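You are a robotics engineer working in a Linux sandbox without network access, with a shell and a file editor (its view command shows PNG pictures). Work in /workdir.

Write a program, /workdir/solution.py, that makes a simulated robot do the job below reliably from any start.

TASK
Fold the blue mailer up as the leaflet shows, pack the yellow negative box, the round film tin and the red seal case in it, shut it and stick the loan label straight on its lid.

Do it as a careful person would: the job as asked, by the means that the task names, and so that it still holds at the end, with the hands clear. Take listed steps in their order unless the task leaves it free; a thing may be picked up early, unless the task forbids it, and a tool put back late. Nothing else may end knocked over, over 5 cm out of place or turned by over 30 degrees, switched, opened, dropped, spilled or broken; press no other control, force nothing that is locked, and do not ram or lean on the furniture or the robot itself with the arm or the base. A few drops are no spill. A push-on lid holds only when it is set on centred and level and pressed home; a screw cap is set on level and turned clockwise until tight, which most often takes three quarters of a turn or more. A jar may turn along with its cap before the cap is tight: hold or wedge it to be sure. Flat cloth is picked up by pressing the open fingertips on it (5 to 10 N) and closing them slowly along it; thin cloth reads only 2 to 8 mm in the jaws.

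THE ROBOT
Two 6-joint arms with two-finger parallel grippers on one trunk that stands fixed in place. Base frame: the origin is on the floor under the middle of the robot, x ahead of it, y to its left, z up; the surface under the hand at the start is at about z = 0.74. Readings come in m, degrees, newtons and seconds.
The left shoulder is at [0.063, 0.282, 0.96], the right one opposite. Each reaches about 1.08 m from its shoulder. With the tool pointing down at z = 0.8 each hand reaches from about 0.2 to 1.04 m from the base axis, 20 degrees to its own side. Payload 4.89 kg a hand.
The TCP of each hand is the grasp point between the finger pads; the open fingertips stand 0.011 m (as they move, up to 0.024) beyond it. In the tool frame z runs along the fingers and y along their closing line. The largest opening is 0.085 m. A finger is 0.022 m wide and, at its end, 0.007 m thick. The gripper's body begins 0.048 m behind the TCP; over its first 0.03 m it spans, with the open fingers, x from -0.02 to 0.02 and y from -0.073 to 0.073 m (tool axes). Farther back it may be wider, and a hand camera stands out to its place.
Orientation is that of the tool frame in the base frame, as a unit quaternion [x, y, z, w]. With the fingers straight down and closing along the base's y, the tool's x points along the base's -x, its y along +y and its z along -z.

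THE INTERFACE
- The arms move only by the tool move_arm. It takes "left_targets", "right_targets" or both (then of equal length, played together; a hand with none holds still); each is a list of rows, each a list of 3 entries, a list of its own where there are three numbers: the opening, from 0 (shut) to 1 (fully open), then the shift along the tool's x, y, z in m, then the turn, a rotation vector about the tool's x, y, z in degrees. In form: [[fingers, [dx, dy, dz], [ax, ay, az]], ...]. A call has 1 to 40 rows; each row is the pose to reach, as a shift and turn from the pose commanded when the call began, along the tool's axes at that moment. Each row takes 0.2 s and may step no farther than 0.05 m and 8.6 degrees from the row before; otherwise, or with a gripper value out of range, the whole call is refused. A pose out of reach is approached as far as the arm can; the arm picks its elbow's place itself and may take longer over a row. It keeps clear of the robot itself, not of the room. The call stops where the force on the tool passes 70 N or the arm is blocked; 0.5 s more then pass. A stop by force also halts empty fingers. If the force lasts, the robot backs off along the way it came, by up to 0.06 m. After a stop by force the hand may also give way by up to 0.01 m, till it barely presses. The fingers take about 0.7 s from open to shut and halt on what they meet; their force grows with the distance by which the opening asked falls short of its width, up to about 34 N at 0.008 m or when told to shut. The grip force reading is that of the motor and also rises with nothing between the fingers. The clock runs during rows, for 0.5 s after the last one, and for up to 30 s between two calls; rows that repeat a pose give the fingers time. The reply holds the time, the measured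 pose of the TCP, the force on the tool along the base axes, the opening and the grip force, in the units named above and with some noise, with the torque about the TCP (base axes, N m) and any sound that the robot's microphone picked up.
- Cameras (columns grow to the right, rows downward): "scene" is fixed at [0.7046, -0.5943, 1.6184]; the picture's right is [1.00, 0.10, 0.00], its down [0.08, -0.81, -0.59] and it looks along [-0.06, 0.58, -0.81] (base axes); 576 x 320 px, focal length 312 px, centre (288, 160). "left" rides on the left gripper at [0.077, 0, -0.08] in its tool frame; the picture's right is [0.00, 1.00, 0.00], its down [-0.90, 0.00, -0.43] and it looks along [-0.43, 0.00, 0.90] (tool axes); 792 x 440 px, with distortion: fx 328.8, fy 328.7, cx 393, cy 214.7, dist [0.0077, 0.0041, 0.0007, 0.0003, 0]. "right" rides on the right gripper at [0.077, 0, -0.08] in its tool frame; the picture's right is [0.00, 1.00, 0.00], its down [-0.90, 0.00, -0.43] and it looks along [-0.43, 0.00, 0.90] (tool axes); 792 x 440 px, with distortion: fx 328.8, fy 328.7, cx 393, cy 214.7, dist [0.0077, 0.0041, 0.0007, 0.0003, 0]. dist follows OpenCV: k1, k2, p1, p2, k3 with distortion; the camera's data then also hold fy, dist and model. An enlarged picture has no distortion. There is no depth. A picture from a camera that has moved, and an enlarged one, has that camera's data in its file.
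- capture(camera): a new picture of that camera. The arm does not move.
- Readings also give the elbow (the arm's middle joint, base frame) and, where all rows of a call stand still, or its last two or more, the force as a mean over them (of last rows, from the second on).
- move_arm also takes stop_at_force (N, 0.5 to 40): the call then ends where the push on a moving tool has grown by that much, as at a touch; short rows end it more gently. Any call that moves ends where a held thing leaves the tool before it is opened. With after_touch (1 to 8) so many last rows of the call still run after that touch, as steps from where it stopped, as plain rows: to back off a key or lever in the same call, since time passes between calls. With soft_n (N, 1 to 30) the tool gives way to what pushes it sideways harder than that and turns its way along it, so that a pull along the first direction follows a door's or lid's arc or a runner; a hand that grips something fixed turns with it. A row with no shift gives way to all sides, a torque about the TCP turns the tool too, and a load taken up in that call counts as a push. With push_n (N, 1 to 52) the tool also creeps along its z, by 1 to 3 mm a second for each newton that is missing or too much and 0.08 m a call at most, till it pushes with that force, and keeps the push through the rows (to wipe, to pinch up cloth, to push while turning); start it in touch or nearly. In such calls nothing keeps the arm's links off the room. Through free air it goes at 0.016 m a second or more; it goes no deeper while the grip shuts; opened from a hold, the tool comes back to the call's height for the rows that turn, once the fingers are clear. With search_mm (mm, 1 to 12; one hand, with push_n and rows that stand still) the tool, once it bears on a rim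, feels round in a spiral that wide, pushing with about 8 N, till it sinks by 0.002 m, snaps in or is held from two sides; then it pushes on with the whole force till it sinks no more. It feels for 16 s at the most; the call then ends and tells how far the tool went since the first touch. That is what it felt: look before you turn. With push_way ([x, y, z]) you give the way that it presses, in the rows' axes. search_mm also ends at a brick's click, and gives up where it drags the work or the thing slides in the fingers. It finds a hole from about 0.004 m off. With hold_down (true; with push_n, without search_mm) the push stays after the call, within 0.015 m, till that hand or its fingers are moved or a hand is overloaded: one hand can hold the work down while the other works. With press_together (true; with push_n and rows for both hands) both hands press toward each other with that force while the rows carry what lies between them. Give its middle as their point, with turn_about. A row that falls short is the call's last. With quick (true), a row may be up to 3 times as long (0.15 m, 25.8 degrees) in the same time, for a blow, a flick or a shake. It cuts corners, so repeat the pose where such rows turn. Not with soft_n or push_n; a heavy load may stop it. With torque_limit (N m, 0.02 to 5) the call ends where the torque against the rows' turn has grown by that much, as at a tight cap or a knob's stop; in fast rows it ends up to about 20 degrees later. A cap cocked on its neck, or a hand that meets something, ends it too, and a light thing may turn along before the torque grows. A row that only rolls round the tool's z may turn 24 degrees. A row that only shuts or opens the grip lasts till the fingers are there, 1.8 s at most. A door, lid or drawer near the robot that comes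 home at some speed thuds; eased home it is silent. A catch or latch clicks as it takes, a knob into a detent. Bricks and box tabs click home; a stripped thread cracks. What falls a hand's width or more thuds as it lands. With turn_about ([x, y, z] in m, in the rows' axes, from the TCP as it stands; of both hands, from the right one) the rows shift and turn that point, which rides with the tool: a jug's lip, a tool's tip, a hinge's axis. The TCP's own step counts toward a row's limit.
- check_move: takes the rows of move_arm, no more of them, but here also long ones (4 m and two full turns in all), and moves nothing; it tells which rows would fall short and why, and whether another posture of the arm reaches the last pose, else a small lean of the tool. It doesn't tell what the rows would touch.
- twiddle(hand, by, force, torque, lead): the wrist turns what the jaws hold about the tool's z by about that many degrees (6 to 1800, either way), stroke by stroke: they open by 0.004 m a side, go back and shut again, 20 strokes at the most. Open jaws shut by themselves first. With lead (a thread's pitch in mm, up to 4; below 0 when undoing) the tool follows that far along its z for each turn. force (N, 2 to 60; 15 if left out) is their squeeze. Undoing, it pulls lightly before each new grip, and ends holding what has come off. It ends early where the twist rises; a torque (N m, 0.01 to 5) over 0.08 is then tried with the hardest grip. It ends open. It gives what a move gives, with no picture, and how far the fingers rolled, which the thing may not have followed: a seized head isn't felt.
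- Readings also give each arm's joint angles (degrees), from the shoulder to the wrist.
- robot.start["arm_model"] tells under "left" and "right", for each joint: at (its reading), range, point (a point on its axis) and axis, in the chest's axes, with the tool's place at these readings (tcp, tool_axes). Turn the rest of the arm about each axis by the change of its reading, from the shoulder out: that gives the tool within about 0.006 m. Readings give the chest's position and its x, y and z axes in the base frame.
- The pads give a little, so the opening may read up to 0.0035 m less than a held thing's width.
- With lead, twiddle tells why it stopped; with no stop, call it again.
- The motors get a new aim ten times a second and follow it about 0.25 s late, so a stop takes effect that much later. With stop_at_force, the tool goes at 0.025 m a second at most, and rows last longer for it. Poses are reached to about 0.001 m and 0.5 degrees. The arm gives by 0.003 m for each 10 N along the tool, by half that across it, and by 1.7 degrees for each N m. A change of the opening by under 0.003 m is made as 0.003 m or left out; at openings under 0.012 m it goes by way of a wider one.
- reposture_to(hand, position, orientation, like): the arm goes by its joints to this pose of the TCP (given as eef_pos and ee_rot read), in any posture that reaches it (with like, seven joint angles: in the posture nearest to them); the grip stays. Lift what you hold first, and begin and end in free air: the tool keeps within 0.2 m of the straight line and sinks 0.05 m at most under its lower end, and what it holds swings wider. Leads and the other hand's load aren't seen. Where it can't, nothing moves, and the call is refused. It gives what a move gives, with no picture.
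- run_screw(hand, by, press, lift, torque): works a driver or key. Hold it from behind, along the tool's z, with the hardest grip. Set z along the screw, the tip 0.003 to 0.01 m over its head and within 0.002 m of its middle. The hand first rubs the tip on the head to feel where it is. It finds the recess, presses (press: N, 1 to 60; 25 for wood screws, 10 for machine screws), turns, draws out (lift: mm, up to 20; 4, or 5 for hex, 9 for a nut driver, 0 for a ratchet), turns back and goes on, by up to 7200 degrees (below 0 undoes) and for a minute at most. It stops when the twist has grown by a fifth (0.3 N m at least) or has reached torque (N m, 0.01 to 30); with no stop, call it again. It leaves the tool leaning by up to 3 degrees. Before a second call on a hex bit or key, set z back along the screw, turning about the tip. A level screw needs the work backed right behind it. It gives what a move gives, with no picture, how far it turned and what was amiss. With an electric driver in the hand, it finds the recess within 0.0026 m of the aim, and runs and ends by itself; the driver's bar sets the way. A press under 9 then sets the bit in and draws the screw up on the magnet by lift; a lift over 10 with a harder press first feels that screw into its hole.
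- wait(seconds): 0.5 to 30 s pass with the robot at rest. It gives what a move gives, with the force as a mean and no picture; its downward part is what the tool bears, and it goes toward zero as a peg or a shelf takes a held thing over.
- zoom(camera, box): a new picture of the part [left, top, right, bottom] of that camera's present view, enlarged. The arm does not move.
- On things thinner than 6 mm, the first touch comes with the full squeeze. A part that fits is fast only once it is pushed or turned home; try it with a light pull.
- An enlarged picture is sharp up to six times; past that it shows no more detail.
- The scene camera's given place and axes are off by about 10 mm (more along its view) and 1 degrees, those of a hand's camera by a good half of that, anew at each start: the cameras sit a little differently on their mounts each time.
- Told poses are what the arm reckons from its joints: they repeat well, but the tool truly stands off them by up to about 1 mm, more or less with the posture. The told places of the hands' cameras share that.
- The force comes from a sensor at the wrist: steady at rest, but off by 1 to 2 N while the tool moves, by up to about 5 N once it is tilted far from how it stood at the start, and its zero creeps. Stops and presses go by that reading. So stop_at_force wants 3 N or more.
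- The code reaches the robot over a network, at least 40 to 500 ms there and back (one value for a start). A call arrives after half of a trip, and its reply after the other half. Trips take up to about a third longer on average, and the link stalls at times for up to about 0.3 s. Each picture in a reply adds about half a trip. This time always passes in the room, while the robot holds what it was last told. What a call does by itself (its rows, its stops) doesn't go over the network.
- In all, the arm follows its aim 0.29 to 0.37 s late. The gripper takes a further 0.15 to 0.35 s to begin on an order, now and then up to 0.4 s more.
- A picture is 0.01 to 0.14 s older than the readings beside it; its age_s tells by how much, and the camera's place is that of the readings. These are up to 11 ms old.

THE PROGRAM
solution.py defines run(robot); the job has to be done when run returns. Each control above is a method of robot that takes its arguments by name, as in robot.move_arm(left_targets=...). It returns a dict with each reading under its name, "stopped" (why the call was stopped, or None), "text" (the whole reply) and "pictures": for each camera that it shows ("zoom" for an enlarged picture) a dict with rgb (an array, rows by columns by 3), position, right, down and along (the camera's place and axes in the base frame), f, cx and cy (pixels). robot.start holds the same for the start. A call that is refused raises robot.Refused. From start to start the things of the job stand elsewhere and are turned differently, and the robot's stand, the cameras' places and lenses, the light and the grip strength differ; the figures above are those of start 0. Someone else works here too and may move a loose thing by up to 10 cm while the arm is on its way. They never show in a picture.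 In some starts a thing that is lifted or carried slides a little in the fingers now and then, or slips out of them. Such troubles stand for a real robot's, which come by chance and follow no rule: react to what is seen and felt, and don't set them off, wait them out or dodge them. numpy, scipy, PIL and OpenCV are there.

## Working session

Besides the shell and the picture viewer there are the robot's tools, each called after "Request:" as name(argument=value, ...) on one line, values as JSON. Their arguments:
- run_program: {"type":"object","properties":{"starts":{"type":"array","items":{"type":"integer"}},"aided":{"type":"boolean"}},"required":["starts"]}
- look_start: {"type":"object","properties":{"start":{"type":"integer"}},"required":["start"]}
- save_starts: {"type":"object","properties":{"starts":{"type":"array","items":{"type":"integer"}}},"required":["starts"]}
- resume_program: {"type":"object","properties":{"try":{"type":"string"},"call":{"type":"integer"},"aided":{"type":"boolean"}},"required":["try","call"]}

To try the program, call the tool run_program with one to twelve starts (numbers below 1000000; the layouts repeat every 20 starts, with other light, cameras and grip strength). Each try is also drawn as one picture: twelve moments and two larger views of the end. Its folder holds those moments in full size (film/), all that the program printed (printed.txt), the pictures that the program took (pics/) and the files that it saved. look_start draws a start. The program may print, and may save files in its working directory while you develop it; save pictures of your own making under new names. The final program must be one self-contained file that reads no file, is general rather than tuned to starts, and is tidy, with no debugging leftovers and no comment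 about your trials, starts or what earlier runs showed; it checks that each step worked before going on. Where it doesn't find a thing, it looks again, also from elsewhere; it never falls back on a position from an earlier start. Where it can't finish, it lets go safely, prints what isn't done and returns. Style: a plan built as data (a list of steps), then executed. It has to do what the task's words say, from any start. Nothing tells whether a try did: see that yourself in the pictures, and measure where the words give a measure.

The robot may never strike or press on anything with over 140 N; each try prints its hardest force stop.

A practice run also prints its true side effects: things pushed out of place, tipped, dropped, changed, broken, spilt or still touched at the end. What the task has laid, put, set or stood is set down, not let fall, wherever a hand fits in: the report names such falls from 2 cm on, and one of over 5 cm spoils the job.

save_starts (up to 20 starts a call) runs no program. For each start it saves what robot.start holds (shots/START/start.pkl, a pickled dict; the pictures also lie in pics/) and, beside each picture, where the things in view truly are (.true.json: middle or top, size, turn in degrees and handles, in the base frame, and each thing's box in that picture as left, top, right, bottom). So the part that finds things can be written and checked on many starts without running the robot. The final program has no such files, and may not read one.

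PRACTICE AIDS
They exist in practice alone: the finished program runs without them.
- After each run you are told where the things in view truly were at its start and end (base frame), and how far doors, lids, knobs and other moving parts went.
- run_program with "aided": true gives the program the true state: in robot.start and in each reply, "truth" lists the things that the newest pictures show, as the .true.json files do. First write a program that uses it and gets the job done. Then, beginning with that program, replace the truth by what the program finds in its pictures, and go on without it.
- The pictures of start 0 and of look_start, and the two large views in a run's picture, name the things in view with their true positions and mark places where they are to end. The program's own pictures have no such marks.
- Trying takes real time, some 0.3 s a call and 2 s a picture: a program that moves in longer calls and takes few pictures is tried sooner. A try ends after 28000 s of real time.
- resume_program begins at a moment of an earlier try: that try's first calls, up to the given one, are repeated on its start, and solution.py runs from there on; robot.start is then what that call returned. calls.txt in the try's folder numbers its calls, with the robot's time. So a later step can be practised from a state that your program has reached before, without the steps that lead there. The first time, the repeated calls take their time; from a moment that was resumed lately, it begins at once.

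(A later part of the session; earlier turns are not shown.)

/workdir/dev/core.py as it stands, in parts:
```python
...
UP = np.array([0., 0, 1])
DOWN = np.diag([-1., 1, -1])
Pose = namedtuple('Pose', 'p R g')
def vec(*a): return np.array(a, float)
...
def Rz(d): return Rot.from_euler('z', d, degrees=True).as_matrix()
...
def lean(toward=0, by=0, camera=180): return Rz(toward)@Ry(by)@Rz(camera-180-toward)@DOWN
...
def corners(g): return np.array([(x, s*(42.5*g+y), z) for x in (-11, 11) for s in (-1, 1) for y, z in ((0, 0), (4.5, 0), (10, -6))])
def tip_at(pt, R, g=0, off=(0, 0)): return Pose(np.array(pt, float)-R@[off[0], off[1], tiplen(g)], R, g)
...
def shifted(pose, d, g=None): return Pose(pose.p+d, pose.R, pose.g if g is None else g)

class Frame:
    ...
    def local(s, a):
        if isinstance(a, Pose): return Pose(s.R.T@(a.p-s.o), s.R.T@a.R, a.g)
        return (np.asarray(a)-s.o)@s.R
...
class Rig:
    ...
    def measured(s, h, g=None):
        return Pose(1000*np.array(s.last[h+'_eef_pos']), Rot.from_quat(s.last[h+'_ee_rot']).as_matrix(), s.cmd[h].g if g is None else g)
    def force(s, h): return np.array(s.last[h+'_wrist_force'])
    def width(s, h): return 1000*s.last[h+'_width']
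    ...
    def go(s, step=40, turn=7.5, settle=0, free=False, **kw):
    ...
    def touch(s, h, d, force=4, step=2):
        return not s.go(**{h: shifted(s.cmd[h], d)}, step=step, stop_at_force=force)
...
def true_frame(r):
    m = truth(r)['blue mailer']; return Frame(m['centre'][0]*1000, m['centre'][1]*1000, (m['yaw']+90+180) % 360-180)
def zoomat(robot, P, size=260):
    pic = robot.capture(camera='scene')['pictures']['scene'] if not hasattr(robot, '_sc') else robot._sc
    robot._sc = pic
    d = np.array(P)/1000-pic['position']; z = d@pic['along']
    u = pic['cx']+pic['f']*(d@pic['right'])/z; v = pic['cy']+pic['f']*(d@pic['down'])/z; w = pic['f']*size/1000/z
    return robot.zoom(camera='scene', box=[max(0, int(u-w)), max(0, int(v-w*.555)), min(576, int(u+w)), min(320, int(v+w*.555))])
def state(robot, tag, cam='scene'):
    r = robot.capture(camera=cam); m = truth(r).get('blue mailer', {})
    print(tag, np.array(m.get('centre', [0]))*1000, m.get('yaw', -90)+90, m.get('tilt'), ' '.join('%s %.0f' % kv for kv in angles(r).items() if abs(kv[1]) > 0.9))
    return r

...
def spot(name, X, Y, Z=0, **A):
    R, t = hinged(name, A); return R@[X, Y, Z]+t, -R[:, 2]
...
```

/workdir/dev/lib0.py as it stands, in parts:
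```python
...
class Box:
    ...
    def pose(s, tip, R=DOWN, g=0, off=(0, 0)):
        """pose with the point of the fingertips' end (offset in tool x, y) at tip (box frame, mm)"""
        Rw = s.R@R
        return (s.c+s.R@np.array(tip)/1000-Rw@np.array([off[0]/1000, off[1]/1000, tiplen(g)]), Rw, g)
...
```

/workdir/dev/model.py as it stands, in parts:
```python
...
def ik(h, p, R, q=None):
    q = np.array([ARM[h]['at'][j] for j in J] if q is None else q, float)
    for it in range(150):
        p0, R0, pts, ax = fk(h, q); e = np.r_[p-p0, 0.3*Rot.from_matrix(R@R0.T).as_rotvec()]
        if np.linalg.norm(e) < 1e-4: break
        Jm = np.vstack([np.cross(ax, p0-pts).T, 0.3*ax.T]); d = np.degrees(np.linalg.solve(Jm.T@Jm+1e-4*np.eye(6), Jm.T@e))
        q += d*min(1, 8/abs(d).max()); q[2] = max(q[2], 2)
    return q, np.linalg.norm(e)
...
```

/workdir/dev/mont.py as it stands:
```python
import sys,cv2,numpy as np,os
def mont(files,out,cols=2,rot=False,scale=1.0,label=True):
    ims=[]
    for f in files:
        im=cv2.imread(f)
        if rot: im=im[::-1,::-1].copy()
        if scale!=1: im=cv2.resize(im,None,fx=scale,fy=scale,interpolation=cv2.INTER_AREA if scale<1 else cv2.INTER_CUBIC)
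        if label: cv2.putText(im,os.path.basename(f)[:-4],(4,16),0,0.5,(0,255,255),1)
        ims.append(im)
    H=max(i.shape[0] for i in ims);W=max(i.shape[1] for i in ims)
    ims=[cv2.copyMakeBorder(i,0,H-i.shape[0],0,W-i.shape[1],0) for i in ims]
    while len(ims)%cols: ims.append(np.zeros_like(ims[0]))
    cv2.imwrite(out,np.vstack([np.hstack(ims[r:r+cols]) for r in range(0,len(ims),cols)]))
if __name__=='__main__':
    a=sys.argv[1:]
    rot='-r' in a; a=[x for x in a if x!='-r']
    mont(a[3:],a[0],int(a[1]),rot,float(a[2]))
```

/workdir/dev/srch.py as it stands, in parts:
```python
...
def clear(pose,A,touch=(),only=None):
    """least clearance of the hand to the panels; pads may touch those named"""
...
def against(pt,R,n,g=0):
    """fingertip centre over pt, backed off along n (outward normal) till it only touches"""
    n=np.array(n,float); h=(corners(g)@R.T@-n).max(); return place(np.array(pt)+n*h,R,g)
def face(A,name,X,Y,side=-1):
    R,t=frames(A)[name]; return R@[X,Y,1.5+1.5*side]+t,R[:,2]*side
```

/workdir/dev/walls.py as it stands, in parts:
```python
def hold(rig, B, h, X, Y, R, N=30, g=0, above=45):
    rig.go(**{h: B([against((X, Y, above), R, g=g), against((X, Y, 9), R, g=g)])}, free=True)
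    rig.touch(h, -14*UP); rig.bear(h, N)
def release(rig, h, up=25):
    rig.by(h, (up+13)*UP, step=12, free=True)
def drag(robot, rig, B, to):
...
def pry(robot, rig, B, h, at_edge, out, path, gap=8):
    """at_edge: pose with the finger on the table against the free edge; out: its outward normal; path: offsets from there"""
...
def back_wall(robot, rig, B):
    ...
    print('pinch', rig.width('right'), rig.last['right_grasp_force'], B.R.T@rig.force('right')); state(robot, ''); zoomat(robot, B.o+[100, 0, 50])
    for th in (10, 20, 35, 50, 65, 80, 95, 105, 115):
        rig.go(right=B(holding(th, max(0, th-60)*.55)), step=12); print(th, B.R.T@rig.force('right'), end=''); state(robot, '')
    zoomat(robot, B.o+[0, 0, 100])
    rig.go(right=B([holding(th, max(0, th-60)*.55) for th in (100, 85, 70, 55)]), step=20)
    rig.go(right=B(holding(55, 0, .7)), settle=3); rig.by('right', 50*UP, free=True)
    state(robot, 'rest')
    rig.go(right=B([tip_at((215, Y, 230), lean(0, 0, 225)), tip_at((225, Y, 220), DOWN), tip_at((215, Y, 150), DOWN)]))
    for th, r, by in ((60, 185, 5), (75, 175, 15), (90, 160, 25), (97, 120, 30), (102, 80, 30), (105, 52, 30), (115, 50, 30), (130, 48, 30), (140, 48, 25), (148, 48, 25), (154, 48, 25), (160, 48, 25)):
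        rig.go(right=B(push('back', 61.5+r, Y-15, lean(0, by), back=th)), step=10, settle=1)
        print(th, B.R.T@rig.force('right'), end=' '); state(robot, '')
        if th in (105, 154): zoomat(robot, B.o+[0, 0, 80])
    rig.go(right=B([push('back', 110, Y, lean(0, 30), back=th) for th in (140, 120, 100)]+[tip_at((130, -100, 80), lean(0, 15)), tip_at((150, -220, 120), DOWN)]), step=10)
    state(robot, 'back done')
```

Request:
run_program(starts=[6], aided=true)

```text
start 6: the program ran to its end; ended at 103 s after 88 calls; force stops 0; side effects: loan box is still touched; picture: runs/014_start6/film.png
truly, at the start (base frame, m): blue mailer middle [0.654, -0.052, 0.741], turned -94.0 degrees; yellow negative box middle [0.72, 0.295, 0.753], turned -90.0 degrees; blue mailer inside top [0.658, -0.052, 0.743], turned -94.0 degrees; round film tin middle [0.639, 0.295, 0.753], turned -90.0 degrees; red seal case middle [0.558, 0.295, 0.753], turned -90.0 degrees; loan label middle [0.679, -0.428, 0.815], turned -93.0 degrees; blue mailer right outer wall middle [0.645, -0.191, 0.741], turned to 0.0 degrees (shut 90.0, open 0.0); blue mailer right wall top middle [0.642, -0.226, 0.741], turned to 0.0 degrees (shut 90.0, open 0.0); blue mailer right back ear middle [0.737, -0.19, 0.741], turned to 0.0 degrees (shut 90.0, open 0.0); blue mailer right inner wall middle [0.64, -0.26, 0.741], turned to 0.0 degrees (shut 90.0, open 0.0); blue mailer right front ear middle [0.554, -0.178, 0.741], turned to -0.0 degrees (shut 90.0, open 0.0); pine loan tray middle [0.64, 0.295, 0.745], turned -90.0 degrees; blue mailer back wall middle [0.747, -0.058, 0.741], turned to 0.0 degrees (shut 90.0, open 0.0); blue mailer front wall middle [0.561,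 -0.046, 0.741], turned to 0.0 degrees (shut 90.0, open 0.0); blue mailer right lid wing middle [0.831, -0.184, 0.741], turned to 0.0 degrees (shut 90.0, open 0.0); blue mailer lid middle [0.838, -0.064, 0.741], turned to 0.0 degrees (shut 90.0, open 0.0)
truly, at the end (base frame, m): blue mailer middle [0.601, -0.051, 0.741], turned -91.0 degrees; yellow negative box middle [0.72, 0.295, 0.753], turned -90.0 degrees; blue mailer inside top [0.605, -0.051, 0.743], turned -91.0 degrees; round film tin middle [0.639, 0.295, 0.753], turned -90.0 degrees; red seal case middle [0.558, 0.295, 0.753], turned -90.0 degrees; loan label middle [0.679, -0.428, 0.815], turned -93.0 degrees; blue mailer front wall middle [0.508, -0.05, 0.742], turned to 0.4 degrees (shut 90.0, open 0.0); blue mailer right lid wing middle [0.693, -0.174, 0.861], turned to 0.0 degrees (shut 90.0, open 0.0); blue mailer back wall middle [0.669, -0.053, 0.773], turned to 78.9 degrees (shut 90.0, open 0.0); blue mailer left front ear middle [0.512, 0.083, 0.742], turned to 0.0 degrees (shut 90.0, open 0.0); blue mailer right front ear middle [0.507, -0.182, 0.742], turned to 0.0 degrees (shut 90.0, open 0.0); blue mailer left outer wall middle [0.604, 0.089, 0.742], turned to 0.0 degrees (shut 90.0, open 0.0); blue mailer right outer wall middle [0.598, -0.191, 0.742], turned to 0.0 degrees (shut 90.0, open 0.0); blue mailer right back ear middle [0.672, -0.184, 0.77], turned to -12.3 degrees (shut 90.0, open 0.0); blue mailer lid middle [0.695, -0.053, 0.86], turned to -9.1 degrees (shut 90.0, open 0.0); blue mailer left back ear middle [0.677, 0.079, 0.77], turned to -12.3 degrees (shut 90.0, open 0.0)
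truly, parts that move: blue mailer right outer wall turns from 90 (shut) to 0 (open) degrees: 0 at the start, 0 to 0 on the way, 0 at the end; blue mailer right wall top turns from 90 (shut) to 0 (open) degrees: 0 at the start, 0 to 0 on the way, -0 at the end; blue mailer right back ear turns from 90 (shut) to 0 (open) degrees: 0 at the start, -30.5 to 0 on the way, -12.3 at the end; blue mailer right inner wall turns from 90 (shut) to 0 (open) degrees: 0 at the start, 0 to 0 on the way, -0 at the end; blue mailer right front ear turns from 90 (shut) to 0 (open) degrees: -0 at the start, -0 to -0 on the way, 0 at the end; blue mailer back wall turns from 90 (shut) to 0 (open) degrees: 0 at the start, 0 to 148 on the way, 78.9 at the end; blue mailer front wall turns from 90 (shut) to 0 (open) degrees: 0 at the start, 0 to 0.4 on the way, 0.4 at the end; blue mailer right lid wing turns from 90 (shut) to 0 (open) degrees: 0 at the start, 0 to 0 on the way, 0 at the end
drag F [-0.6  0.2  4.7] [-2.4  0.5  8.1]
drag F [3.2 0.  5.2] [ 1.8 -0.9  6.5]
dragged [600. -50. 742.] 0.0 0 
hold [-3.6  4.8 31.4]
pry True True z -0.0 edge err [ 0.2 -0.2  0.2] F [ 3.1 -0.3  0.4]
    [18.6 -2.3 -1.3]    [17.4 -2.1 -0.7]    [18.6 -2.5 -0.7]    [21.2 -1.7  0.9]    [10.8 -4.8  1.2]
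pried [599. -50. 741.] -1.0 0 tuckflap 36
rest [599. -50. 741.] -1.0 0 tuckflap 13
edge [-3.2  0.3  0.3]
(12, 18, 24) [5.2 1.1 0. ] [599. -50. 741.] -1.0 0 lid 2 tuckflap 20
(30, 37, 45) [8.6 1.7 1.2] [599. -50. 741.] -1.0 0 lid 4 tuckflap 37
(55, 65, 75) [ 4.1 -0.3  2.7] [599. -50. 741.] -1.0 0 tuckflap 70
(82, 90) [ 3.1 -0.4  1.6] [599. -50. 741.] -1.0 0 tuckflap 85
pinch 3.2 18.1 [-2.1  0.   0.9]
 [599. -50. 741.] -1.0 0 tuckflap 89
10 [-2.1  0.2 -1.2] [599. -50. 741.] -1.0 0 back 6 lid 6 tuckflap 77
20 [-2.6  0.4 -3.1] [600. -50. 742.] -1.0 0 back 14 lid 9 tuckflap 66
35 [-1.9  1.3 -4.4] [600. -50. 742.] -1.0 0 back 27 lid 11 tuckflap 51
50 [-0.6  1.8 -3.3] [600. -51. 742.] -1.0 0 back 42 lid 10 tuckflap 37
65 [ 0.2  1.7 -3.8] [600. -51. 742.] -1.0 0 back 58 lid 9 tuckflap 26
80 [ 2.4  4.3 -2.7] [600. -51. 742.] -1.0 0 back 74 lid 8 tuckflap 19
95 [ 3.8  6.1 -3. ] [601. -51. 742.] -1.0 0 back 90 lid 7 tuckflap 13
105 [ 4.6  8.6 -3.1] [601. -51. 742.] -1.0 0 back 100 lid 6 tuckflap 8
115 [ 6.2  8.6 -2.7] [601. -52. 742.] -1.0 0 back 111 lid 6 tuckflap 4
rest [601. -51. 741.] -1.0 0 back 50 tuckflap 34
60 [-0.3 -0.2 -0.2]  [601. -51. 741.] -1.0 0 back 59 lid 1 tuckflap 34
75 [-0.6  0.   0. ]  [601. -51. 741.] -1.0 0 back 74 lid 2 tuckflap 34
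90 [-1.   0.1 -0.3]  [601. -51. 741.] -1.0 0 back 88 lid 3 tuckflap 34
97 [-1.4  0.4  0.2]  [601. -51. 741.] -1.0 0 back 95 lid 4 tuckflap 34
102 [-0.8  0.3  0.1]  [601. -51. 741.] -1.0 0 back 101 lid 4 tuckflap 34
105 [0.2 0.4 1.5]  [601. -51. 741.] -1.0 0 back 104 lid 1 tuckflap 34
115 [0.8 1.5 0.6]  [601. -51. 741.] -1.0 0 back 114 lid 1
130 [2.1 0.2 1. ]  [601. -51. 741.] -1.0 0 back 128 lid -2 tuckflap 31
140 [7.7 0.6 2.9]  [601. -51. 741.] -1.0 0 back 136 lid -9 Rbackear -3 tuckflap 19
148 [10.4 -0.8 10.2]  [601. -51. 741.] -1.0 0 back 140 lid -15 Rbackear -10 tuckflap 23
154 [12.6  0.7 13.6]  [601. -51. 741.] -1.0 0 back 145 lid -23 Rbackear -22 tuckflap 23
160 [10.5  0.3 16.7]  [601. -51. 741.] -1.0 0 back 148 lid -29 Rbackear -30 tuckflap 23
back done [601. -51. 741.] -1.0 0 back 79 Lbackear -12 lid -9 Rbackear -12
```

```bash
cd /workdir; python3 dev/mont.py view/a.png 2 1 runs/014_start6/pics/*zoom*.png; ls runs/014_start6/pics/*zoom*.png; tail -3 runs/014_start6/calls.txt
```

```text
runs/014_start6/pics/042_zoom.png
runs/014_start6/pics/061_zoom.png
runs/014_start6/pics/081_zoom.png
runs/014_start6/pics/092_zoom.png
86 96.1 s capture
87 103.1 s move_arm
88 103.1 s capture
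```

View /workdir/view/a.png

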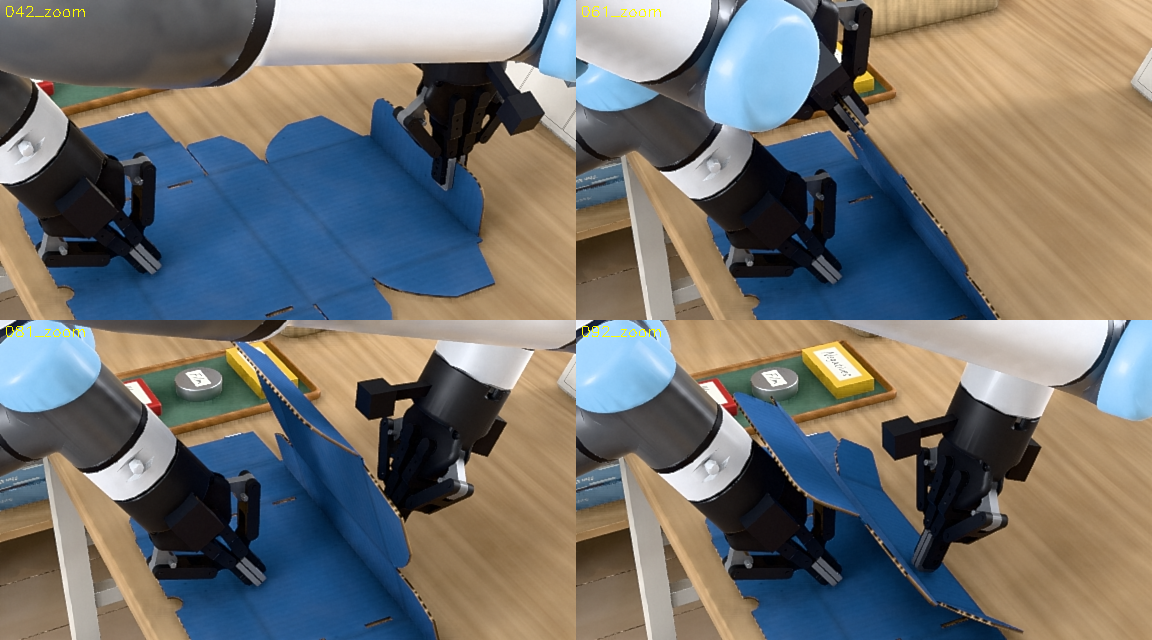

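```bash
cd /workdir; cat >> dev/srch.py <<'E'
def push(name,X,Y,R,g=0,**A):
    P,n=face(A,name,X,Y); return against(P,R,n,g)
def reach(h,pose,c=(600,0,0)):
    Rw=Rz(c[2]); q,e=ik(h,np.array([c[0],c[1],740])/1000+Rw@pose[0]/1000,Rw@pose[1]); return q.round().astype(int).tolist() if e<1e-3 else None
E
cat > /tmp/s2.py <<'E'
import sys; sys.path.insert(0,'/workdir/dev')
from srch import *
S=dict(back=88,lid=-5,flap=25,Lbear=-12,Rbear=-12)
print('front holder')
out=[]
for X in (15,25,35):
  for tw in (90,100,110):
    for by in (30,40):
      for cam in range(0,360,30):
        p=against((X,-15,3),lean(tw,by,cam),(0,0,1))
        c=min(clear(p,dict(S,front=f,Lfear=e),('base',),['back','lid','flap','Lwing','Lbear','front','Lfear']) for f,e in ((120,0),(140,-15),(157,-45)))
        out.append((round(c[0]),c[1],X,tw,by,cam))
out.sort(reverse=True); print(out[:10])
S.update(front=86,Lfear=-20,Rfear=-20)
for ear,X in (('Rfear',-100),('Rbear',100)):
  print(ear); out=[]
  for tw,by in [(0,0)]+[(t,b) for t in (180,210,240,270,300) for b in (15,25,35)]:
    for cam in range(0,360,30):
      R=lean(tw,by,cam); cs=[]
      for a in (-25,30,90,130,160):
        A=dict(S,**{ear:a}); cs.append(clear(push(ear,X,-104.7-42,R,**A),A,(ear,),['back','lid','flap','Rwing','front',ear]))
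      c=min(cs); out.append((round(c[0]),c[1],tw,by,cam,[round(x[0]) for x in cs]))
  out.sort(reverse=True); [print(o) for o in out[:8]]
E
time python3 /tmp/s2.py
```

```text
front holder
[(6, 'front', 25, 110, 30, 180), (6, 'front', 25, 110, 30, 150), (3, 'front', 25, 110, 40, 150), (3, 'front', 15, 100, 30, 150), (2, 'front', 15, 100, 40, 150), (2, 'front', 15, 100, 30, 180), (1, 'front', 25, 110, 40, 180), (1, 'front', 15, 110, 30, 180), (0, 'lid', 35, 110, 40, 180), (0, 'lid', 25, 90, 40, 180)]
Rfear
(16, 'front', 270, 15, 210, [17, 20, 24, 17, 16])
(15, 'front', 300, 15, 150, [15, 21, 22, 21, 15])
(15, 'front', 270, 15, 120, [17, 20, 23, 18, 15])
(15, 'Rfear', 300, 15, 210, [15, 19, 22, 20, 16])
(15, 'Rfear', 0, 0, 270, [16, 15, 17, 19, 17])
(15, 'Rfear', 0, 0, 210, [15, 16, 19, 17, 16])
(15, 'Rfear', 0, 0, 180, [15, 17, 17, 18, 17])
(15, 'Rfear', 0, 0, 120, [16, 15, 18, 18, 16])
Rbear
(0, 'Rwing', 240, 35, 300, [7, 4, 18, 13, 0])
(0, 'Rwing', 240, 35, 120, [7, 4, 18, 13, 0])
(-1, 'lid', 300, 35, 150, [6, 2, -1, -1, -1])
(-1, 'lid', 300, 35, 0, [22, -1, 0, -1, -1])
(-1, 'lid', 300, 25, 300, [0, 0, -1, -1, -1])
(-1, 'lid', 300, 25, 210, [-1, -1, 0, -1, -1])
(-1, 'lid', 300, 25, 180, [20, -1, -1, -1, -1])
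(-1, 'lid', 300, 25, 120, [-1, 5, -1, -1, -1])
real	0m32.166s
user	0m31.811s
sys	0m0.119s
```

```bash
cd /workdir; cat > /tmp/s3.py <<'E'
import sys; sys.path.insert(0,'/workdir/dev')
from srch import *
S=dict(back=88,lid=-5,flap=25,Lbear=-12,Rbear=-12,front=86,Lfear=85,Rfear=85)
ear,X='Rbear',98
for a in (-25,10,45,90,130,160):
  out=[]
  for tw,by in [(t,b) for t in (180,210,240,270,300) for b in (15,25,35,45)]:
    for cam in range(150,331,30):
      R=lean(tw,by,cam); A=dict(S,**{ear:a})
      c=clear(push(ear,X,-104.7-42,R,**A),A,(ear,),['back','lid','flap','Rwing','front','Rfear',ear]); out.append((min(12,round(c[0])),-by,tw,cam))
  out.sort(reverse=True); print(a,out[:14])
E
time python3 /tmp/s3.py
```

```text
-25 [(12, -25, 300, 180), (12, -35, 300, 330), (12, -35, 300, 300), (12, -35, 300, 180), (12, -35, 270, 330), (12, -35, 270, 150), (12, -45, 300, 330), (12, -45, 300, 300), (12, -45, 300, 270), (12, -45, 300, 240), (12, -45, 300, 210), (12, -45, 300, 180), (12, -45, 300, 150), (12, -45, 270, 330)]
10 [(12, -35, 300, 330), (12, -35, 300, 150), (12, -35, 270, 300), (12, -35, 270, 270), (12, -35, 270, 240), (12, -35, 240, 270), (12, -35, 240, 240), (12, -35, 240, 210), (12, -35, 210, 240), (12, -35, 210, 210), (12, -45, 300, 330), (12, -45, 300, 300), (12, -45, 300, 270), (12, -45, 300, 150)]
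45 [(12, -25, 240, 210), (12, -25, 240, 180), (12, -25, 210, 330), (12, -25, 210, 240), (12, -25, 210, 210), (12, -25, 210, 180), (12, -25, 210, 150), (12, -25, 180, 330), (12, -25, 180, 210), (12, -25, 180, 180), (12, -25, 180, 150), (12, -35, 270, 270), (12, -35, 270, 240), (12, -35, 270, 210)]
90 [(12, -15, 240, 180), (12, -15, 210, 210), (12, -15, 210, 180), (12, -15, 210, 150), (12, -15, 180, 270), (12, -15, 180, 240), (12, -15, 180, 210), (12, -15, 180, 180), (12, -15, 180, 150), (12, -25, 240, 330), (12, -25, 240, 240), (12, -25, 240, 210), (12, -25, 240, 180), (12, -25, 240, 150)]
130 [(12, -15, 210, 210), (12, -15, 210, 180), (12, -15, 210, 150), (12, -15, 180, 300), (12, -15, 180, 270), (12, -15, 180, 240), (12, -15, 180, 210), (12, -15, 180, 180), (12, -15, 180, 150), (12, -25, 240, 210), (12, -25, 240, 180), (12, -25, 240, 150), (12, -25, 210, 240), (12, -25, 210, 210)]
160 [(12, -15, 180, 180), (12, -15, 180, 150), (12, -25, 210, 210), (12, -25, 210, 180), (12, -25, 210, 150), (12, -25, 180, 300), (12, -25, 180, 270), (12, -25, 180, 240), (12, -25, 180, 210), (12, -25, 180, 180), (12, -25, 180, 150), (12, -35, 210, 240), (12, -35, 210, 210), (12, -35, 210, 180)]
real	0m11.126s
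user	0m11.243s
sys	0m0.076s
```

```bash
cd /workdir; python3 - <<'E'
s=open('dev/walls.py').read()
s=s.replace("(148, 48, 25), (154, 48, 25), (160, 48, 25))","(150, 50, 25), (160, 52, 25), (170, 52, 25))").replace("if th in (105, 154): zoomat(robot, B.o+[0, 0, 80])","")
s+='''
MIR = np.diag([1., -1, 1])
def mirror(a, s):
    """poses are written for the right hand at work; s = 1 mirrors them for the left"""
    if isinstance(a, list): return [mirror(b, s) for b in a]
    if s < 0: return a
    return Pose(MIR@a.p, MIR@a.R@MIR, a.g) if isinstance(a, Pose) else MIR@a
def front_wall(robot, rig, B):
    hold(rig, B, 'left', 27, -10, lean(108, 30, 165), above=80)
    Y = -32; R = DOWN; out = vec(-1, 0, 0); edge = vec(-124.3, Y, 0)
    def arc(pre=0, **A): return spot('front', -124.3+pre, Y, **A)[0]-edge
    rig.go(right=B([tip_at((0, -220, 150), DOWN), tip_at((-140, -100, 100), DOWN)]))
    at = pry(robot, rig, B, 'right', against(edge, R, out), out, [[arc(7, front=t) for t in ts] for ts in ((0,), (2, 4, 6), (9, 12, 15), (18, 21, 24, 27), (30, 33, 36, 39))])
    state(robot, 'pried')
    rig.go(right=B([shifted(at, arc(front=39)+14*out), shifted(at, 8*out+25*UP), shifted(at, 8*out+.5*UP)]), free=True)
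    state(robot, 'rest')
    rig.touch('right', B.R@-out*20, step=1.5); print('edge', B.local(rig.measured('right')).p-at.p)
    for ts in ((12, 18, 24), (30, 37, 45), (55, 65)):
        rig.go(right=B([shifted(at, arc(front=t)-3*out-10*UP) for t in ts]), step=6); print(ts, B.R.T@rig.force('right'), end='')
        state(robot, '')
    for th, Y, by in ((80, -45, 10), (100, -60, 20), (120, -75, 25), (135, -75, 25), (148, -75, 25), (158, -75, 25), (168, -75, 25)):
        rig.go(right=B(push('front', -113, Y, lean(215, by, 200), front=th)), step=8, settle=1)
        print(th, B.R.T@rig.force('right'), end=' '); state(robot, '')
    zoomat(robot, B.o+[0, 0, 50])
    rig.go(right=B([push('front', -113, Y, lean(215, 25, 200), front=th) for th in (150, 130, 110, 90, 70)]+[tip_at((-110, -120, 100), DOWN)]), step=10)
    release(rig, 'left', 80)
    state(robot, 'front done')
def ears(robot, rig, B, s):
    h, o, n = ('right', 'left', 'R') if s < 0 else ('left', 'right', 'L')
    M = lambda a: B(mirror(a, s))
    p = mirror(against((-8, 55, 3), lean(90, 20, 90)), s)
    rig.go(**{o: B(shifted(p, 120*UP)), h: M(tip_at((-100, -170, 110), DOWN))})
    hold(rig, B, o, -8, -55*s, p.R, above=80)
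    W = dict(front=86, back=86)
    R = DOWN; P = lambda a: push('Rfear', -80, -104.7-45, R, Rfear=a, **W)
    rig.go(**{h: M([shifted(P(-45), 70*UP), P(-45)])}, free=True)
    for a in ((-15, 15, 45), (70, 90), (110, 130), (145,), (160,), (175,)):
        rig.go(**{h: M([P(x) for x in a])}, step=10); print(a, B.R.T@rig.force(h), end=' '); state(robot, '', h)
    rig.go(**{h: M([P(150), P(120), P(90), P(60), shifted(P(60), 70*UP)])}, step=15)
    state(robot, 'front ear')
    K = ((-40, 290, 36, 285), (-15, 285, 36, 280), (15, 268, 35, 265), (45, 240, 30, 215), (70, 225, 26, 205), (90, 215, 24, 200), (110, 208, 25, 195), (130, 200, 26, 190), (145, 195, 28, 190), (160, 195, 30, 190), (175, 195, 30, 190))
    K = [push('Rbear', 86, -104.7-45, lean(*k[1:]), Rbear=k[0], **W) for k in K]
    rig.go(**{h: M([shifted(K[0], (-60, -60, 60)), shifted(K[0], (0, -50, 20)), K[0]])}, free=True)
    for k in K[1:]:
        rig.go(**{h: M(k)}, step=10); print(B.R.T@rig.force(h), end=' '); state(robot, '', h)
    rig.go(**{h: M([K[8], K[6], K[4], shifted(K[4], (-20, -40, 70))])}, step=15)
    state(robot, 'back ear', h); state(robot, 'back ear'); zoomat(robot, B.o+[0, 0, 50])
'''
open('dev/walls.py','w').write(s)
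E
cat dev/core.py dev/walls.py - > solution.py <<'E'
def run(robot):
    rig = Rig(robot); B = true_frame(robot.start)
    drag(robot, rig, B, Frame(590, -50, 0))
    B = true_frame(state(robot, 'dragged'))
    rig.go(left=B(tip_at((-20, 40, 100), lean(170, 20, 120))), right=B(tip_at((200, -100, 80), lean(0, 0, 270), 1)))
    back_wall(robot, rig, B)
    release(rig, 'left', 60)
    B = true_frame(state(robot, 'front'))
    front_wall(robot, rig, B)
    B = true_frame(state(robot, 'ears'))
    ears(robot, rig, B, -1)
    release(rig, 'left', 100)
E
```

```text
(no output)
```

Request:
run_program(starts=[6], aided=true)

```text
start 6: the program ran to its end; ended at 209 s after 175 calls; force stops 0; side effects: none; picture: runs/015_start6/film.png
truly, at the start (base frame, m): blue mailer middle [0.654, -0.052, 0.741], turned -94.0 degrees; yellow negative box middle [0.72, 0.295, 0.753], turned -90.0 degrees; blue mailer inside top [0.658, -0.052, 0.743], turned -94.0 degrees; round film tin middle [0.639, 0.295, 0.753], turned -90.0 degrees; red seal case middle [0.558, 0.295, 0.753], turned -90.0 degrees; loan label middle [0.679, -0.428, 0.815], turned -93.0 degrees; blue mailer right outer wall middle [0.645, -0.191, 0.741], turned to 0.0 degrees (shut 90.0, open 0.0); blue mailer right wall top middle [0.642, -0.226, 0.741], turned to 0.0 degrees (shut 90.0, open 0.0); blue mailer right back ear middle [0.737, -0.19, 0.741], turned to 0.0 degrees (shut 90.0, open 0.0); blue mailer right inner wall middle [0.64, -0.26, 0.741], turned to 0.0 degrees (shut 90.0, open 0.0); blue mailer right front ear middle [0.554, -0.178, 0.741], turned to -0.0 degrees (shut 90.0, open 0.0); pine loan tray middle [0.64, 0.295, 0.745], turned -90.0 degrees; blue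 mailer back wall middle [0.747, -0.058, 0.741], turned to 0.0 degrees (shut 90.0, open 0.0); blue mailer front wall middle [0.561, -0.046, 0.741], turned to 0.0 degrees (shut 90.0, open 0.0); blue mailer right lid wing middle [0.831, -0.184, 0.741], turned to 0.0 degrees (shut 90.0, open 0.0); blue mailer lid middle [0.838, -0.064, 0.741], turned to 0.0 degrees (shut 90.0, open 0.0)
truly, at the end (base frame, m): blue mailer middle [0.601, -0.051, 0.741], turned -92.0 degrees; yellow negative box middle [0.72, 0.295, 0.753], turned -90.0 degrees; blue mailer inside top [0.605, -0.051, 0.743], turned -92.0 degrees; round film tin middle [0.639, 0.295, 0.753], turned -90.0 degrees; red seal case middle [0.558, 0.295, 0.753], turned -90.0 degrees; loan label middle [0.679, -0.428, 0.815], turned -93.0 degrees; blue mailer right wall top middle [0.596, -0.225, 0.742], turned to -0.0 degrees (shut 90.0, open 0.0); blue mailer right back ear middle [0.64, -0.158, 0.777], turned to 87.3 degrees (shut 90.0, open 0.0); blue mailer right front ear middle [0.559, -0.155, 0.776], turned to 88.1 degrees (shut 90.0, open 0.0); blue mailer right lid wing middle [0.7, -0.174, 0.858], turned to 0.0 degrees (shut 90.0, open 0.0); blue mailer right inner wall middle [0.596, -0.26, 0.742], turned to -0.0 degrees (shut 90.0, open 0.0); blue mailer right outer wall middle [0.597, -0.19, 0.742], turned to 0.0 degrees (shut 90.0, open 0.0); blue mailer left lid wing middle [0.707, 0.067, 0.858], turned to 0.0 degrees (shut 90.0, open 0.0); blue mailer lid middle [0.703, -0.053, 0.857], turned to -14.1 degrees (shut 90.0, open 0.0); blue mailer front wall middle [0.535, -0.049, 0.772], turned to 80.3 degrees (shut 90.0, open 0.0); blue mailer back wall middle [0.67, -0.052, 0.772], turned to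 77.5 degrees (shut 90.0, open 0.0)
truly, parts that move: blue mailer right outer wall turns from 90 (shut) to 0 (open) degrees: 0 at the start, 0 to 0 on the way, 0 at the end; blue mailer right wall top turns from 90 (shut) to 0 (open) degrees: 0 at the start, 0 to 0 on the way, -0 at the end; blue mailer right back ear turns from 90 (shut) to 0 (open) degrees: 0 at the start, -52.9 to 169.5 on the way, 87.3 at the end; blue mailer right inner wall turns from 90 (shut) to 0 (open) degrees: 0 at the start, 0 to 0 on the way, -0 at the end; blue mailer right front ear turns from 90 (shut) to 0 (open) degrees: -0 at the start, -64.6 to 171.2 on the way, 88.1 at the end; blue mailer back wall turns from 90 (shut) to 0 (open) degrees: 0 at the start, 0 to 154.1 on the way, 77.5 at the end; blue mailer front wall turns from 90 (shut) to 0 (open) degrees: 0 at the start, 0 to 157.8 on the way, 80.3 at the end; blue mailer right lid wing turns from 90 (shut) to 0 (open) degrees: 0 at the start, 0 to 0 on the way, 0 at the end
ckear -26 Rfrontear -36
168 [-7.7  0.2 11.1]  [603. -52. 741.] -1.0 0 back 79 front 158 Lbackear -26 Lfrontear -67 lid -14 Rbackear -26 Rfrontear -65
   sync left [ 0.4 -1.2 -3.1]
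front done [601. -52. 741.] -1.0 0 back 78 front 85 Lbackear -26 lid -14 Rbackear -26 Rfrontear -31 tuckflap 25
ears [601. -52. 741.] -1.0 0 back 78 front 85 Lbackear -26 lid -14 Rbackear -26 Rfrontear -31 tuckflap 25
   sync right [-0.4  1.2  1.6]
(-15, 15, 45) [-1.8 -0.6 -0.2]  [601. -52. 741.] -1.0 0 back 78 front 91 Lbackear -26 Lfrontear -32 Rfrontear 40
(70, 90) [-0.6 -1.3  0.4]  [601. -52. 741.] -1.0 0 back 78 front 92 Lbackear -26 Lfrontear -32 Rbackear -26 Rfrontear 92
(110, 130) [-0.3 -1.4  0.5]  [602. -52. 741.] -1.0 0 back 78 front 88 Lbackear -26 Lfrontear -32 Rbackear -26 Rfrontear 127
(145,) [-0.1 -0.9  0.7]  [602. -52. 741.] -1.0 0 back 78 front 85 Lbackear -26 Lfrontear -32 Rbackear -26 Rfrontear 140
(160,) [ 0.2 -1.4  0.4]  [602. -52. 741.] -1.0 0 back 78 front 82 Lbackear -26 Lfrontear -32 Rbackear -26 Rfrontear 155
(175,) [ 0.5 -0.6 -0.1]  [602. -52. 741.] -1.0 0 back 78 front 80 Lbackear -26 Lfrontear -32 Rbackear -26 Rfrontear 171
front ear [602. -52. 741.] -1.0 0 back 78 front 80 Lbackear -26 Lfrontear -32 Rfrontear 88
[-2.2  1.4  0.4]  [601. -50. 741.] -2.0 0 back 80 front 80 Lbackear -24 Lfrontear -31 Rbackear -9
[-0.9  0.5  0.5]  [601. -50. 741.] -2.0 0 back 80 front 80 Lbackear -24 Lfrontear -31 Rbackear 19
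[-0.3 -0.6 -0.3]  [601. -50. 741.] -2.0 0 back 81 front 80 Lfrontear -31 Rbackear 45 Rfrontear 88
[ 1.5 -1.   0.9]  [601. -50. 741.] -2.0 0 back 82 front 80 Lfrontear -31 Rbackear 70 Rfrontear 88
[ 1.3 -1.4  0.2]  [601. -50. 741.] -2.0 0 back 82 front 80 Lfrontear -31 Rbackear 88 Rfrontear 88
[ 1.1 -1.1  0.1]  [601. -50. 741.] -2.0 0 back 81 front 80 Lbackear -24 Lfrontear -31 Rbackear 106 Rfrontear 88
[ 0.8 -1.5  0.6]  [601. -50. 741.] -2.0 0 back 79 front 80 Lbackear -24 Lfrontear -31 Rbackear 126 Rfrontear 88
[ 1.3 -1.1  0.1]  [601. -50. 741.] -2.0 0 back 78 front 80 Lbackear -24 Lfrontear -31 Rbackear 141 Rfrontear 88
[ 1.2 -1.2  0.5]  [601. -50. 741.] -2.0 0 back 78 front 80 Lbackear -24 Lfrontear -31 Rbackear 155 Rfrontear 88
[ 0.9 -0.9  0. ]  [601. -50. 741.] -2.0 0 back 78 front 80 Lbackear -24 Lfrontear -31 lid -14 Rbackear 170 Rfrontear 88
back ear [601. -50. 741.] -2.0 0 back 78 front 80 Lbackear -24 Lfrontear -31 Rbackear 87 Rfrontear 88
back ear [601. -50. 741.] -2.0 0 back 78 front 80 Lbackear -24 Lfrontear -31 Rbackear 87 Rfrontear 88
```

```bash
cd /workdir; head -62 runs/015_start6/printed.txt | tail -38 | cut -c1-170; python3 dev/mont.py view/a.png 2 1 $(ls runs/015_start6/pics/*zoom*.png | tail -2)  $(ls runs/015_start6/pics/*right.png | tail -12 | sed -n '1p;9p')
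```

```text
rest [601. -51. 741.] -1.0 0 back 50 tuckflap 34
60 [-0.2 -0.1 -0.4]  [601. -51. 741.] -1.0 0 back 59 lid 1 tuckflap 35
75 [-0.2 -0.1 -0.6]  [601. -51. 741.] -1.0 0 back 74 lid 2 tuckflap 34
90 [-0.8  0.3 -0.6]  [601. -51. 741.] -1.0 0 back 88 lid 3 tuckflap 34
97 [-1.1  0.1  0.1]  [601. -51. 741.] -1.0 0 back 95 lid 4 tuckflap 34
102 [-0.8  0.9  0.4]  [601. -51. 741.] -1.0 0 back 100 lid 4 tuckflap 34
105 [-0.6  0.1  0.9]  [601. -51. 741.] -1.0 0 back 104 lid 1 tuckflap 34
115 [0.6 0.5 0.4]  [601. -51. 741.] -1.0 0 back 113 lid 1
130 [0.6 0.1 3.4]  [601. -51. 741.] -1.0 0 back 128 lid -1 tuckflap 32
140 [6.4 0.8 3.8]  [601. -51. 741.] -1.0 0 back 136 lid -8 Rbackear -2 tuckflap 20
150 [13.3  0.7  8.5]  [600. -51. 741.] -2.0 0 back 141 lid -18 Rbackear -13 tuckflap 24
160 [16.5 -0.9 13. ]  [600. -52. 741.] -2.0 0 back 147 lid -27 Rbackear -28 tuckflap 24
170 [12.1 -0.7 15.5]  [600. -52. 741.] -2.0 0 back 154 lid -39 Rbackear -53 tuckflap 24
back done [600. -52. 741.] -2.0 0 back 80 lid -14 Rbackear -26
   sync left [ 1.7  0.3 -2.2]
front [600. -51. 741.] -2.0 0 back 80 Lbackear -26 lid -14 Rbackear -26
pry True True z 0.2 edge err [-0.2 -0.6  0.6] F [-2.   0.6 -0.3]
    [-12.6  -0.8   2.2]    [-11.3  -1.8  -1.6]    [-10.8  -1.8  -2.3]    [-12.   -2.7  -1.1]    [-0.1 -0.4 -0.3]
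pried [603. -51. 741.] -1.0 0 back 79 front 6 Lbackear -26 lid -14 Rbackear -26
rest [603. -52. 741.] -1.0 0 back 79 front 6 Lbackear -26 lid -14 Rbackear -26
edge [3.4 0.4 0.4]
(12, 18, 24) [-5.1 -0.7 -2. ] [603. -52. 741.] -1.0 0 back 79 front 18 Lbackear -26 lid -14 Rbackear -26
(30, 37, 45) [-11.7  -0.5   3. ] [603. -52. 741.] -1.0 0 back 79 front 39 Lbackear -26 lid -14 Rbackear -26
(55, 65) [-6.7  0.4  2.7] [603. -52. 741.] -1.0 0 back 79 front 63 Lbackear -26 lid -14 Rbackear -26
80 [-3.3  1.2 -0.9]  [603. -52. 741.] -1.0 0 back 79 front 75 Lbackear -26 lid -14 Rbackear -26
100 [-3.5  2.  -0.6]  [603. -52. 741.] -1.0 0 back 79 front 95 Lbackear -26 lid -14 Rbackear -26
120 [-2.1  1.3  0.9]  [603. -52. 741.] -1.0 0 back 79 front 115 Lbackear -26 lid -14 Rbackear -26
135 [-2.9  0.8  1.6]  [603. -52. 741.] -1.0 0 back 79 front 131 Lbackear -26 lid -14 Rbackear -26
148 [-6.5  0.2  6. ]  [603. -52. 741.] -1.0 0 back 79 front 142 Lbackear -26 lid -14 Rbackear -26 Rfrontear -16
158 [-9.4  0.1 11.2]  [603. -52. 741.] -1.0 0 back 79 front 150 Lbackear -26 Lfrontear -36 lid -14 Rbackear -26 Rfrontear -36
168 [-7.7  0.2 11.1]  [603. -52. 741.] -1.0 0 back 79 front 158 Lbackear -26 Lfrontear -67 lid -14 Rbackear -26 Rfrontear -65
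   sync left [ 0.4 -1.2 -3.1]
front done [601. -52. 741.] -1.0 0 back 78 front 85 Lbackear -26 lid -14 Rbackear -26 Rfrontear -31 tuckflap 25
ears [601. -52. 741.] -1.0 0 back 78 front 85 Lbackear -26 lid -14 Rbackear -26 Rfrontear -31 tuckflap 25
   sync right [-0.4  1.2  1.6]
(-15, 15, 45) [-1.8 -0.6 -0.2]  [601. -52. 741.] -1.0 0 back 78 front 91 Lbackear -26 Lfrontear -32 Rfrontear 40
(70, 90) [-0.6 -1.3  0.4]  [601. -52. 741.] -1.0 0 back 78 front 92 Lbackear -26 Lfrontear -32 Rbackear -26 Rfrontear 92
(110, 130) [-0.3 -1.4  0.5]  [602. -52. 741.] -1.0 0 back 78 front 88 Lbackear -26 Lfrontear -32 Rbackear -26 Rfrontear 127
```

View /workdir/view/a.png

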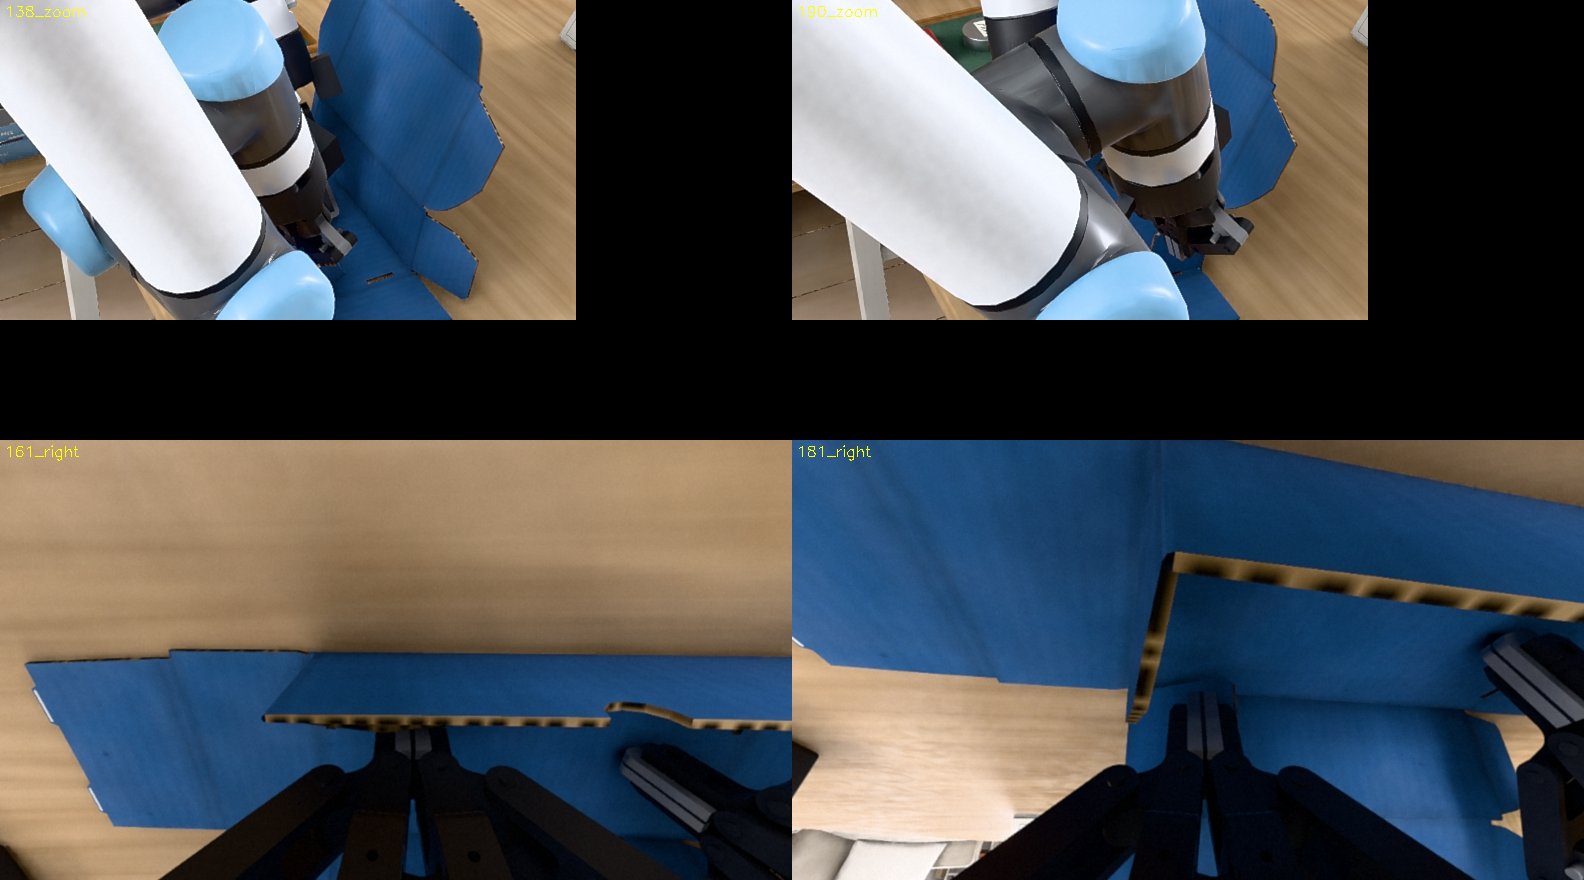

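```bash
cd /workdir
cat >> dev/walls.py <<'E'
def finger(pt, R, n, g, way):
    """the finger that lies toward `way` touches pt"""
    side = np.sign(R[:, 1]@way); C = corners(g); C = C[np.sign(C[:, 1]+1e-6*side) == side]-[0, side*(42.5*g+2.25), 0]
    return tip_at(pt+n*(C@R.T@-n).max(), R, g, (0, side*(42.5*g+2.25)))
def side_wall(robot, rig, B, s):
    h = 'right' if s < 0 else 'left'; M = lambda a: mirror(a, s); out = vec(0, -1, 0); edge = vec(0, -240, 0)
    R = lean(270, 4, 180)
    def arc(t, pre=0, f=None):
        f = min(t, 16) if f is None else f
        return spot('Rinner', 0, -240+pre, Router=t-f/2, Rtop=f/2, Rinner=f/2)[0]-edge
    e = tip_at(edge, R, 1, (0, -42.6))
    rig.go(**{h: B(M(shifted(e, (0, 0, 100))))})
    at = pry(robot, rig, B, h, M(e), M(out), [[M(arc(t, 3)) for t in ts] for ts in ((0,), (2, 4, 6), (9, 12, 15), (18, 21, 24, 27), (30, 33, 36, 39))])
    state(robot, 'pried', h); at = M(at)
    rig.go(**{h: B(M([shifted(at, arc(39)+25*out), shifted(at, 5*out+70*UP)]))}, free=True)
    state(robot, 'rest', h)
    e = tip_at(edge+10*out, DOWN)
    rig.go(**{h: B(M([shifted(e, 8*out+70*UP), shifted(e, 8*out+8*UP)]))}, free=True)
    rig.touch(h, B.R@M(-out*25), step=1.5); print('edge', M(B.local(rig.measured(h))).p-e.p)
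    for ts in ((12, 18, 24), (30, 37, 45), (55, 65), (75, 85)):
        rig.go(**{h: B(M([shifted(e, arc(t)-2*out-20*UP) for t in ts]))}, step=8); print(ts, B.R.T@rig.force(h), end='')
        state(robot, '', h)
    for f, g in ((20, 0), (40, .35), (60, .7), (80, .7), (100, .7), (120, .7)):
        P, n = spot('Rinner', 0, -220, Router=90, Rtop=f/2, Rinner=f/2)
        rig.go(**{h: B(M(finger(P, DOWN, n, g, -out)))}, step=8, settle=1); print(f, B.R.T@rig.force(h), end=''); state(robot, '', h)
    for g, z in ((.55, 40), (.45, 32), (.35, 26), (.25, 22), (.16, 20), (0, 20)):
        rig.go(**{h: B(M(tip_at((0, -111+42.5*max(g, .14), z), DOWN, g)))}, step=5, settle=2); print(g, rig.width(h), rig.last[h+'_grasp_force'], B.R.T@rig.force(h), rig.last.get('sound'), end=''); state(robot, '', h)
    print(rig.last['text'], list(rig.last))
    rig.go(**{h: shifted(rig.cmd[h], (0, 0, 0), .4)}, settle=3); rig.by(h, 80*UP, free=True)
    state(robot, 'done', h)
E
cat dev/core.py dev/walls.py - > solution.py <<'E'
def run(robot):
    rig = Rig(robot)
    B = true_frame(state(robot, 'ears'))
    rig.go(right=B(tip_at((-60, -120, 140), DOWN)))
    ears(robot, rig, B, 1)
    side_wall(robot, rig, B, 1)
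    release(rig, 'right', 100)
E
tail -2 runs/015_start6/calls.txt
```

```text
174 206.4 s zoom
175 209.3 s move_arm
```

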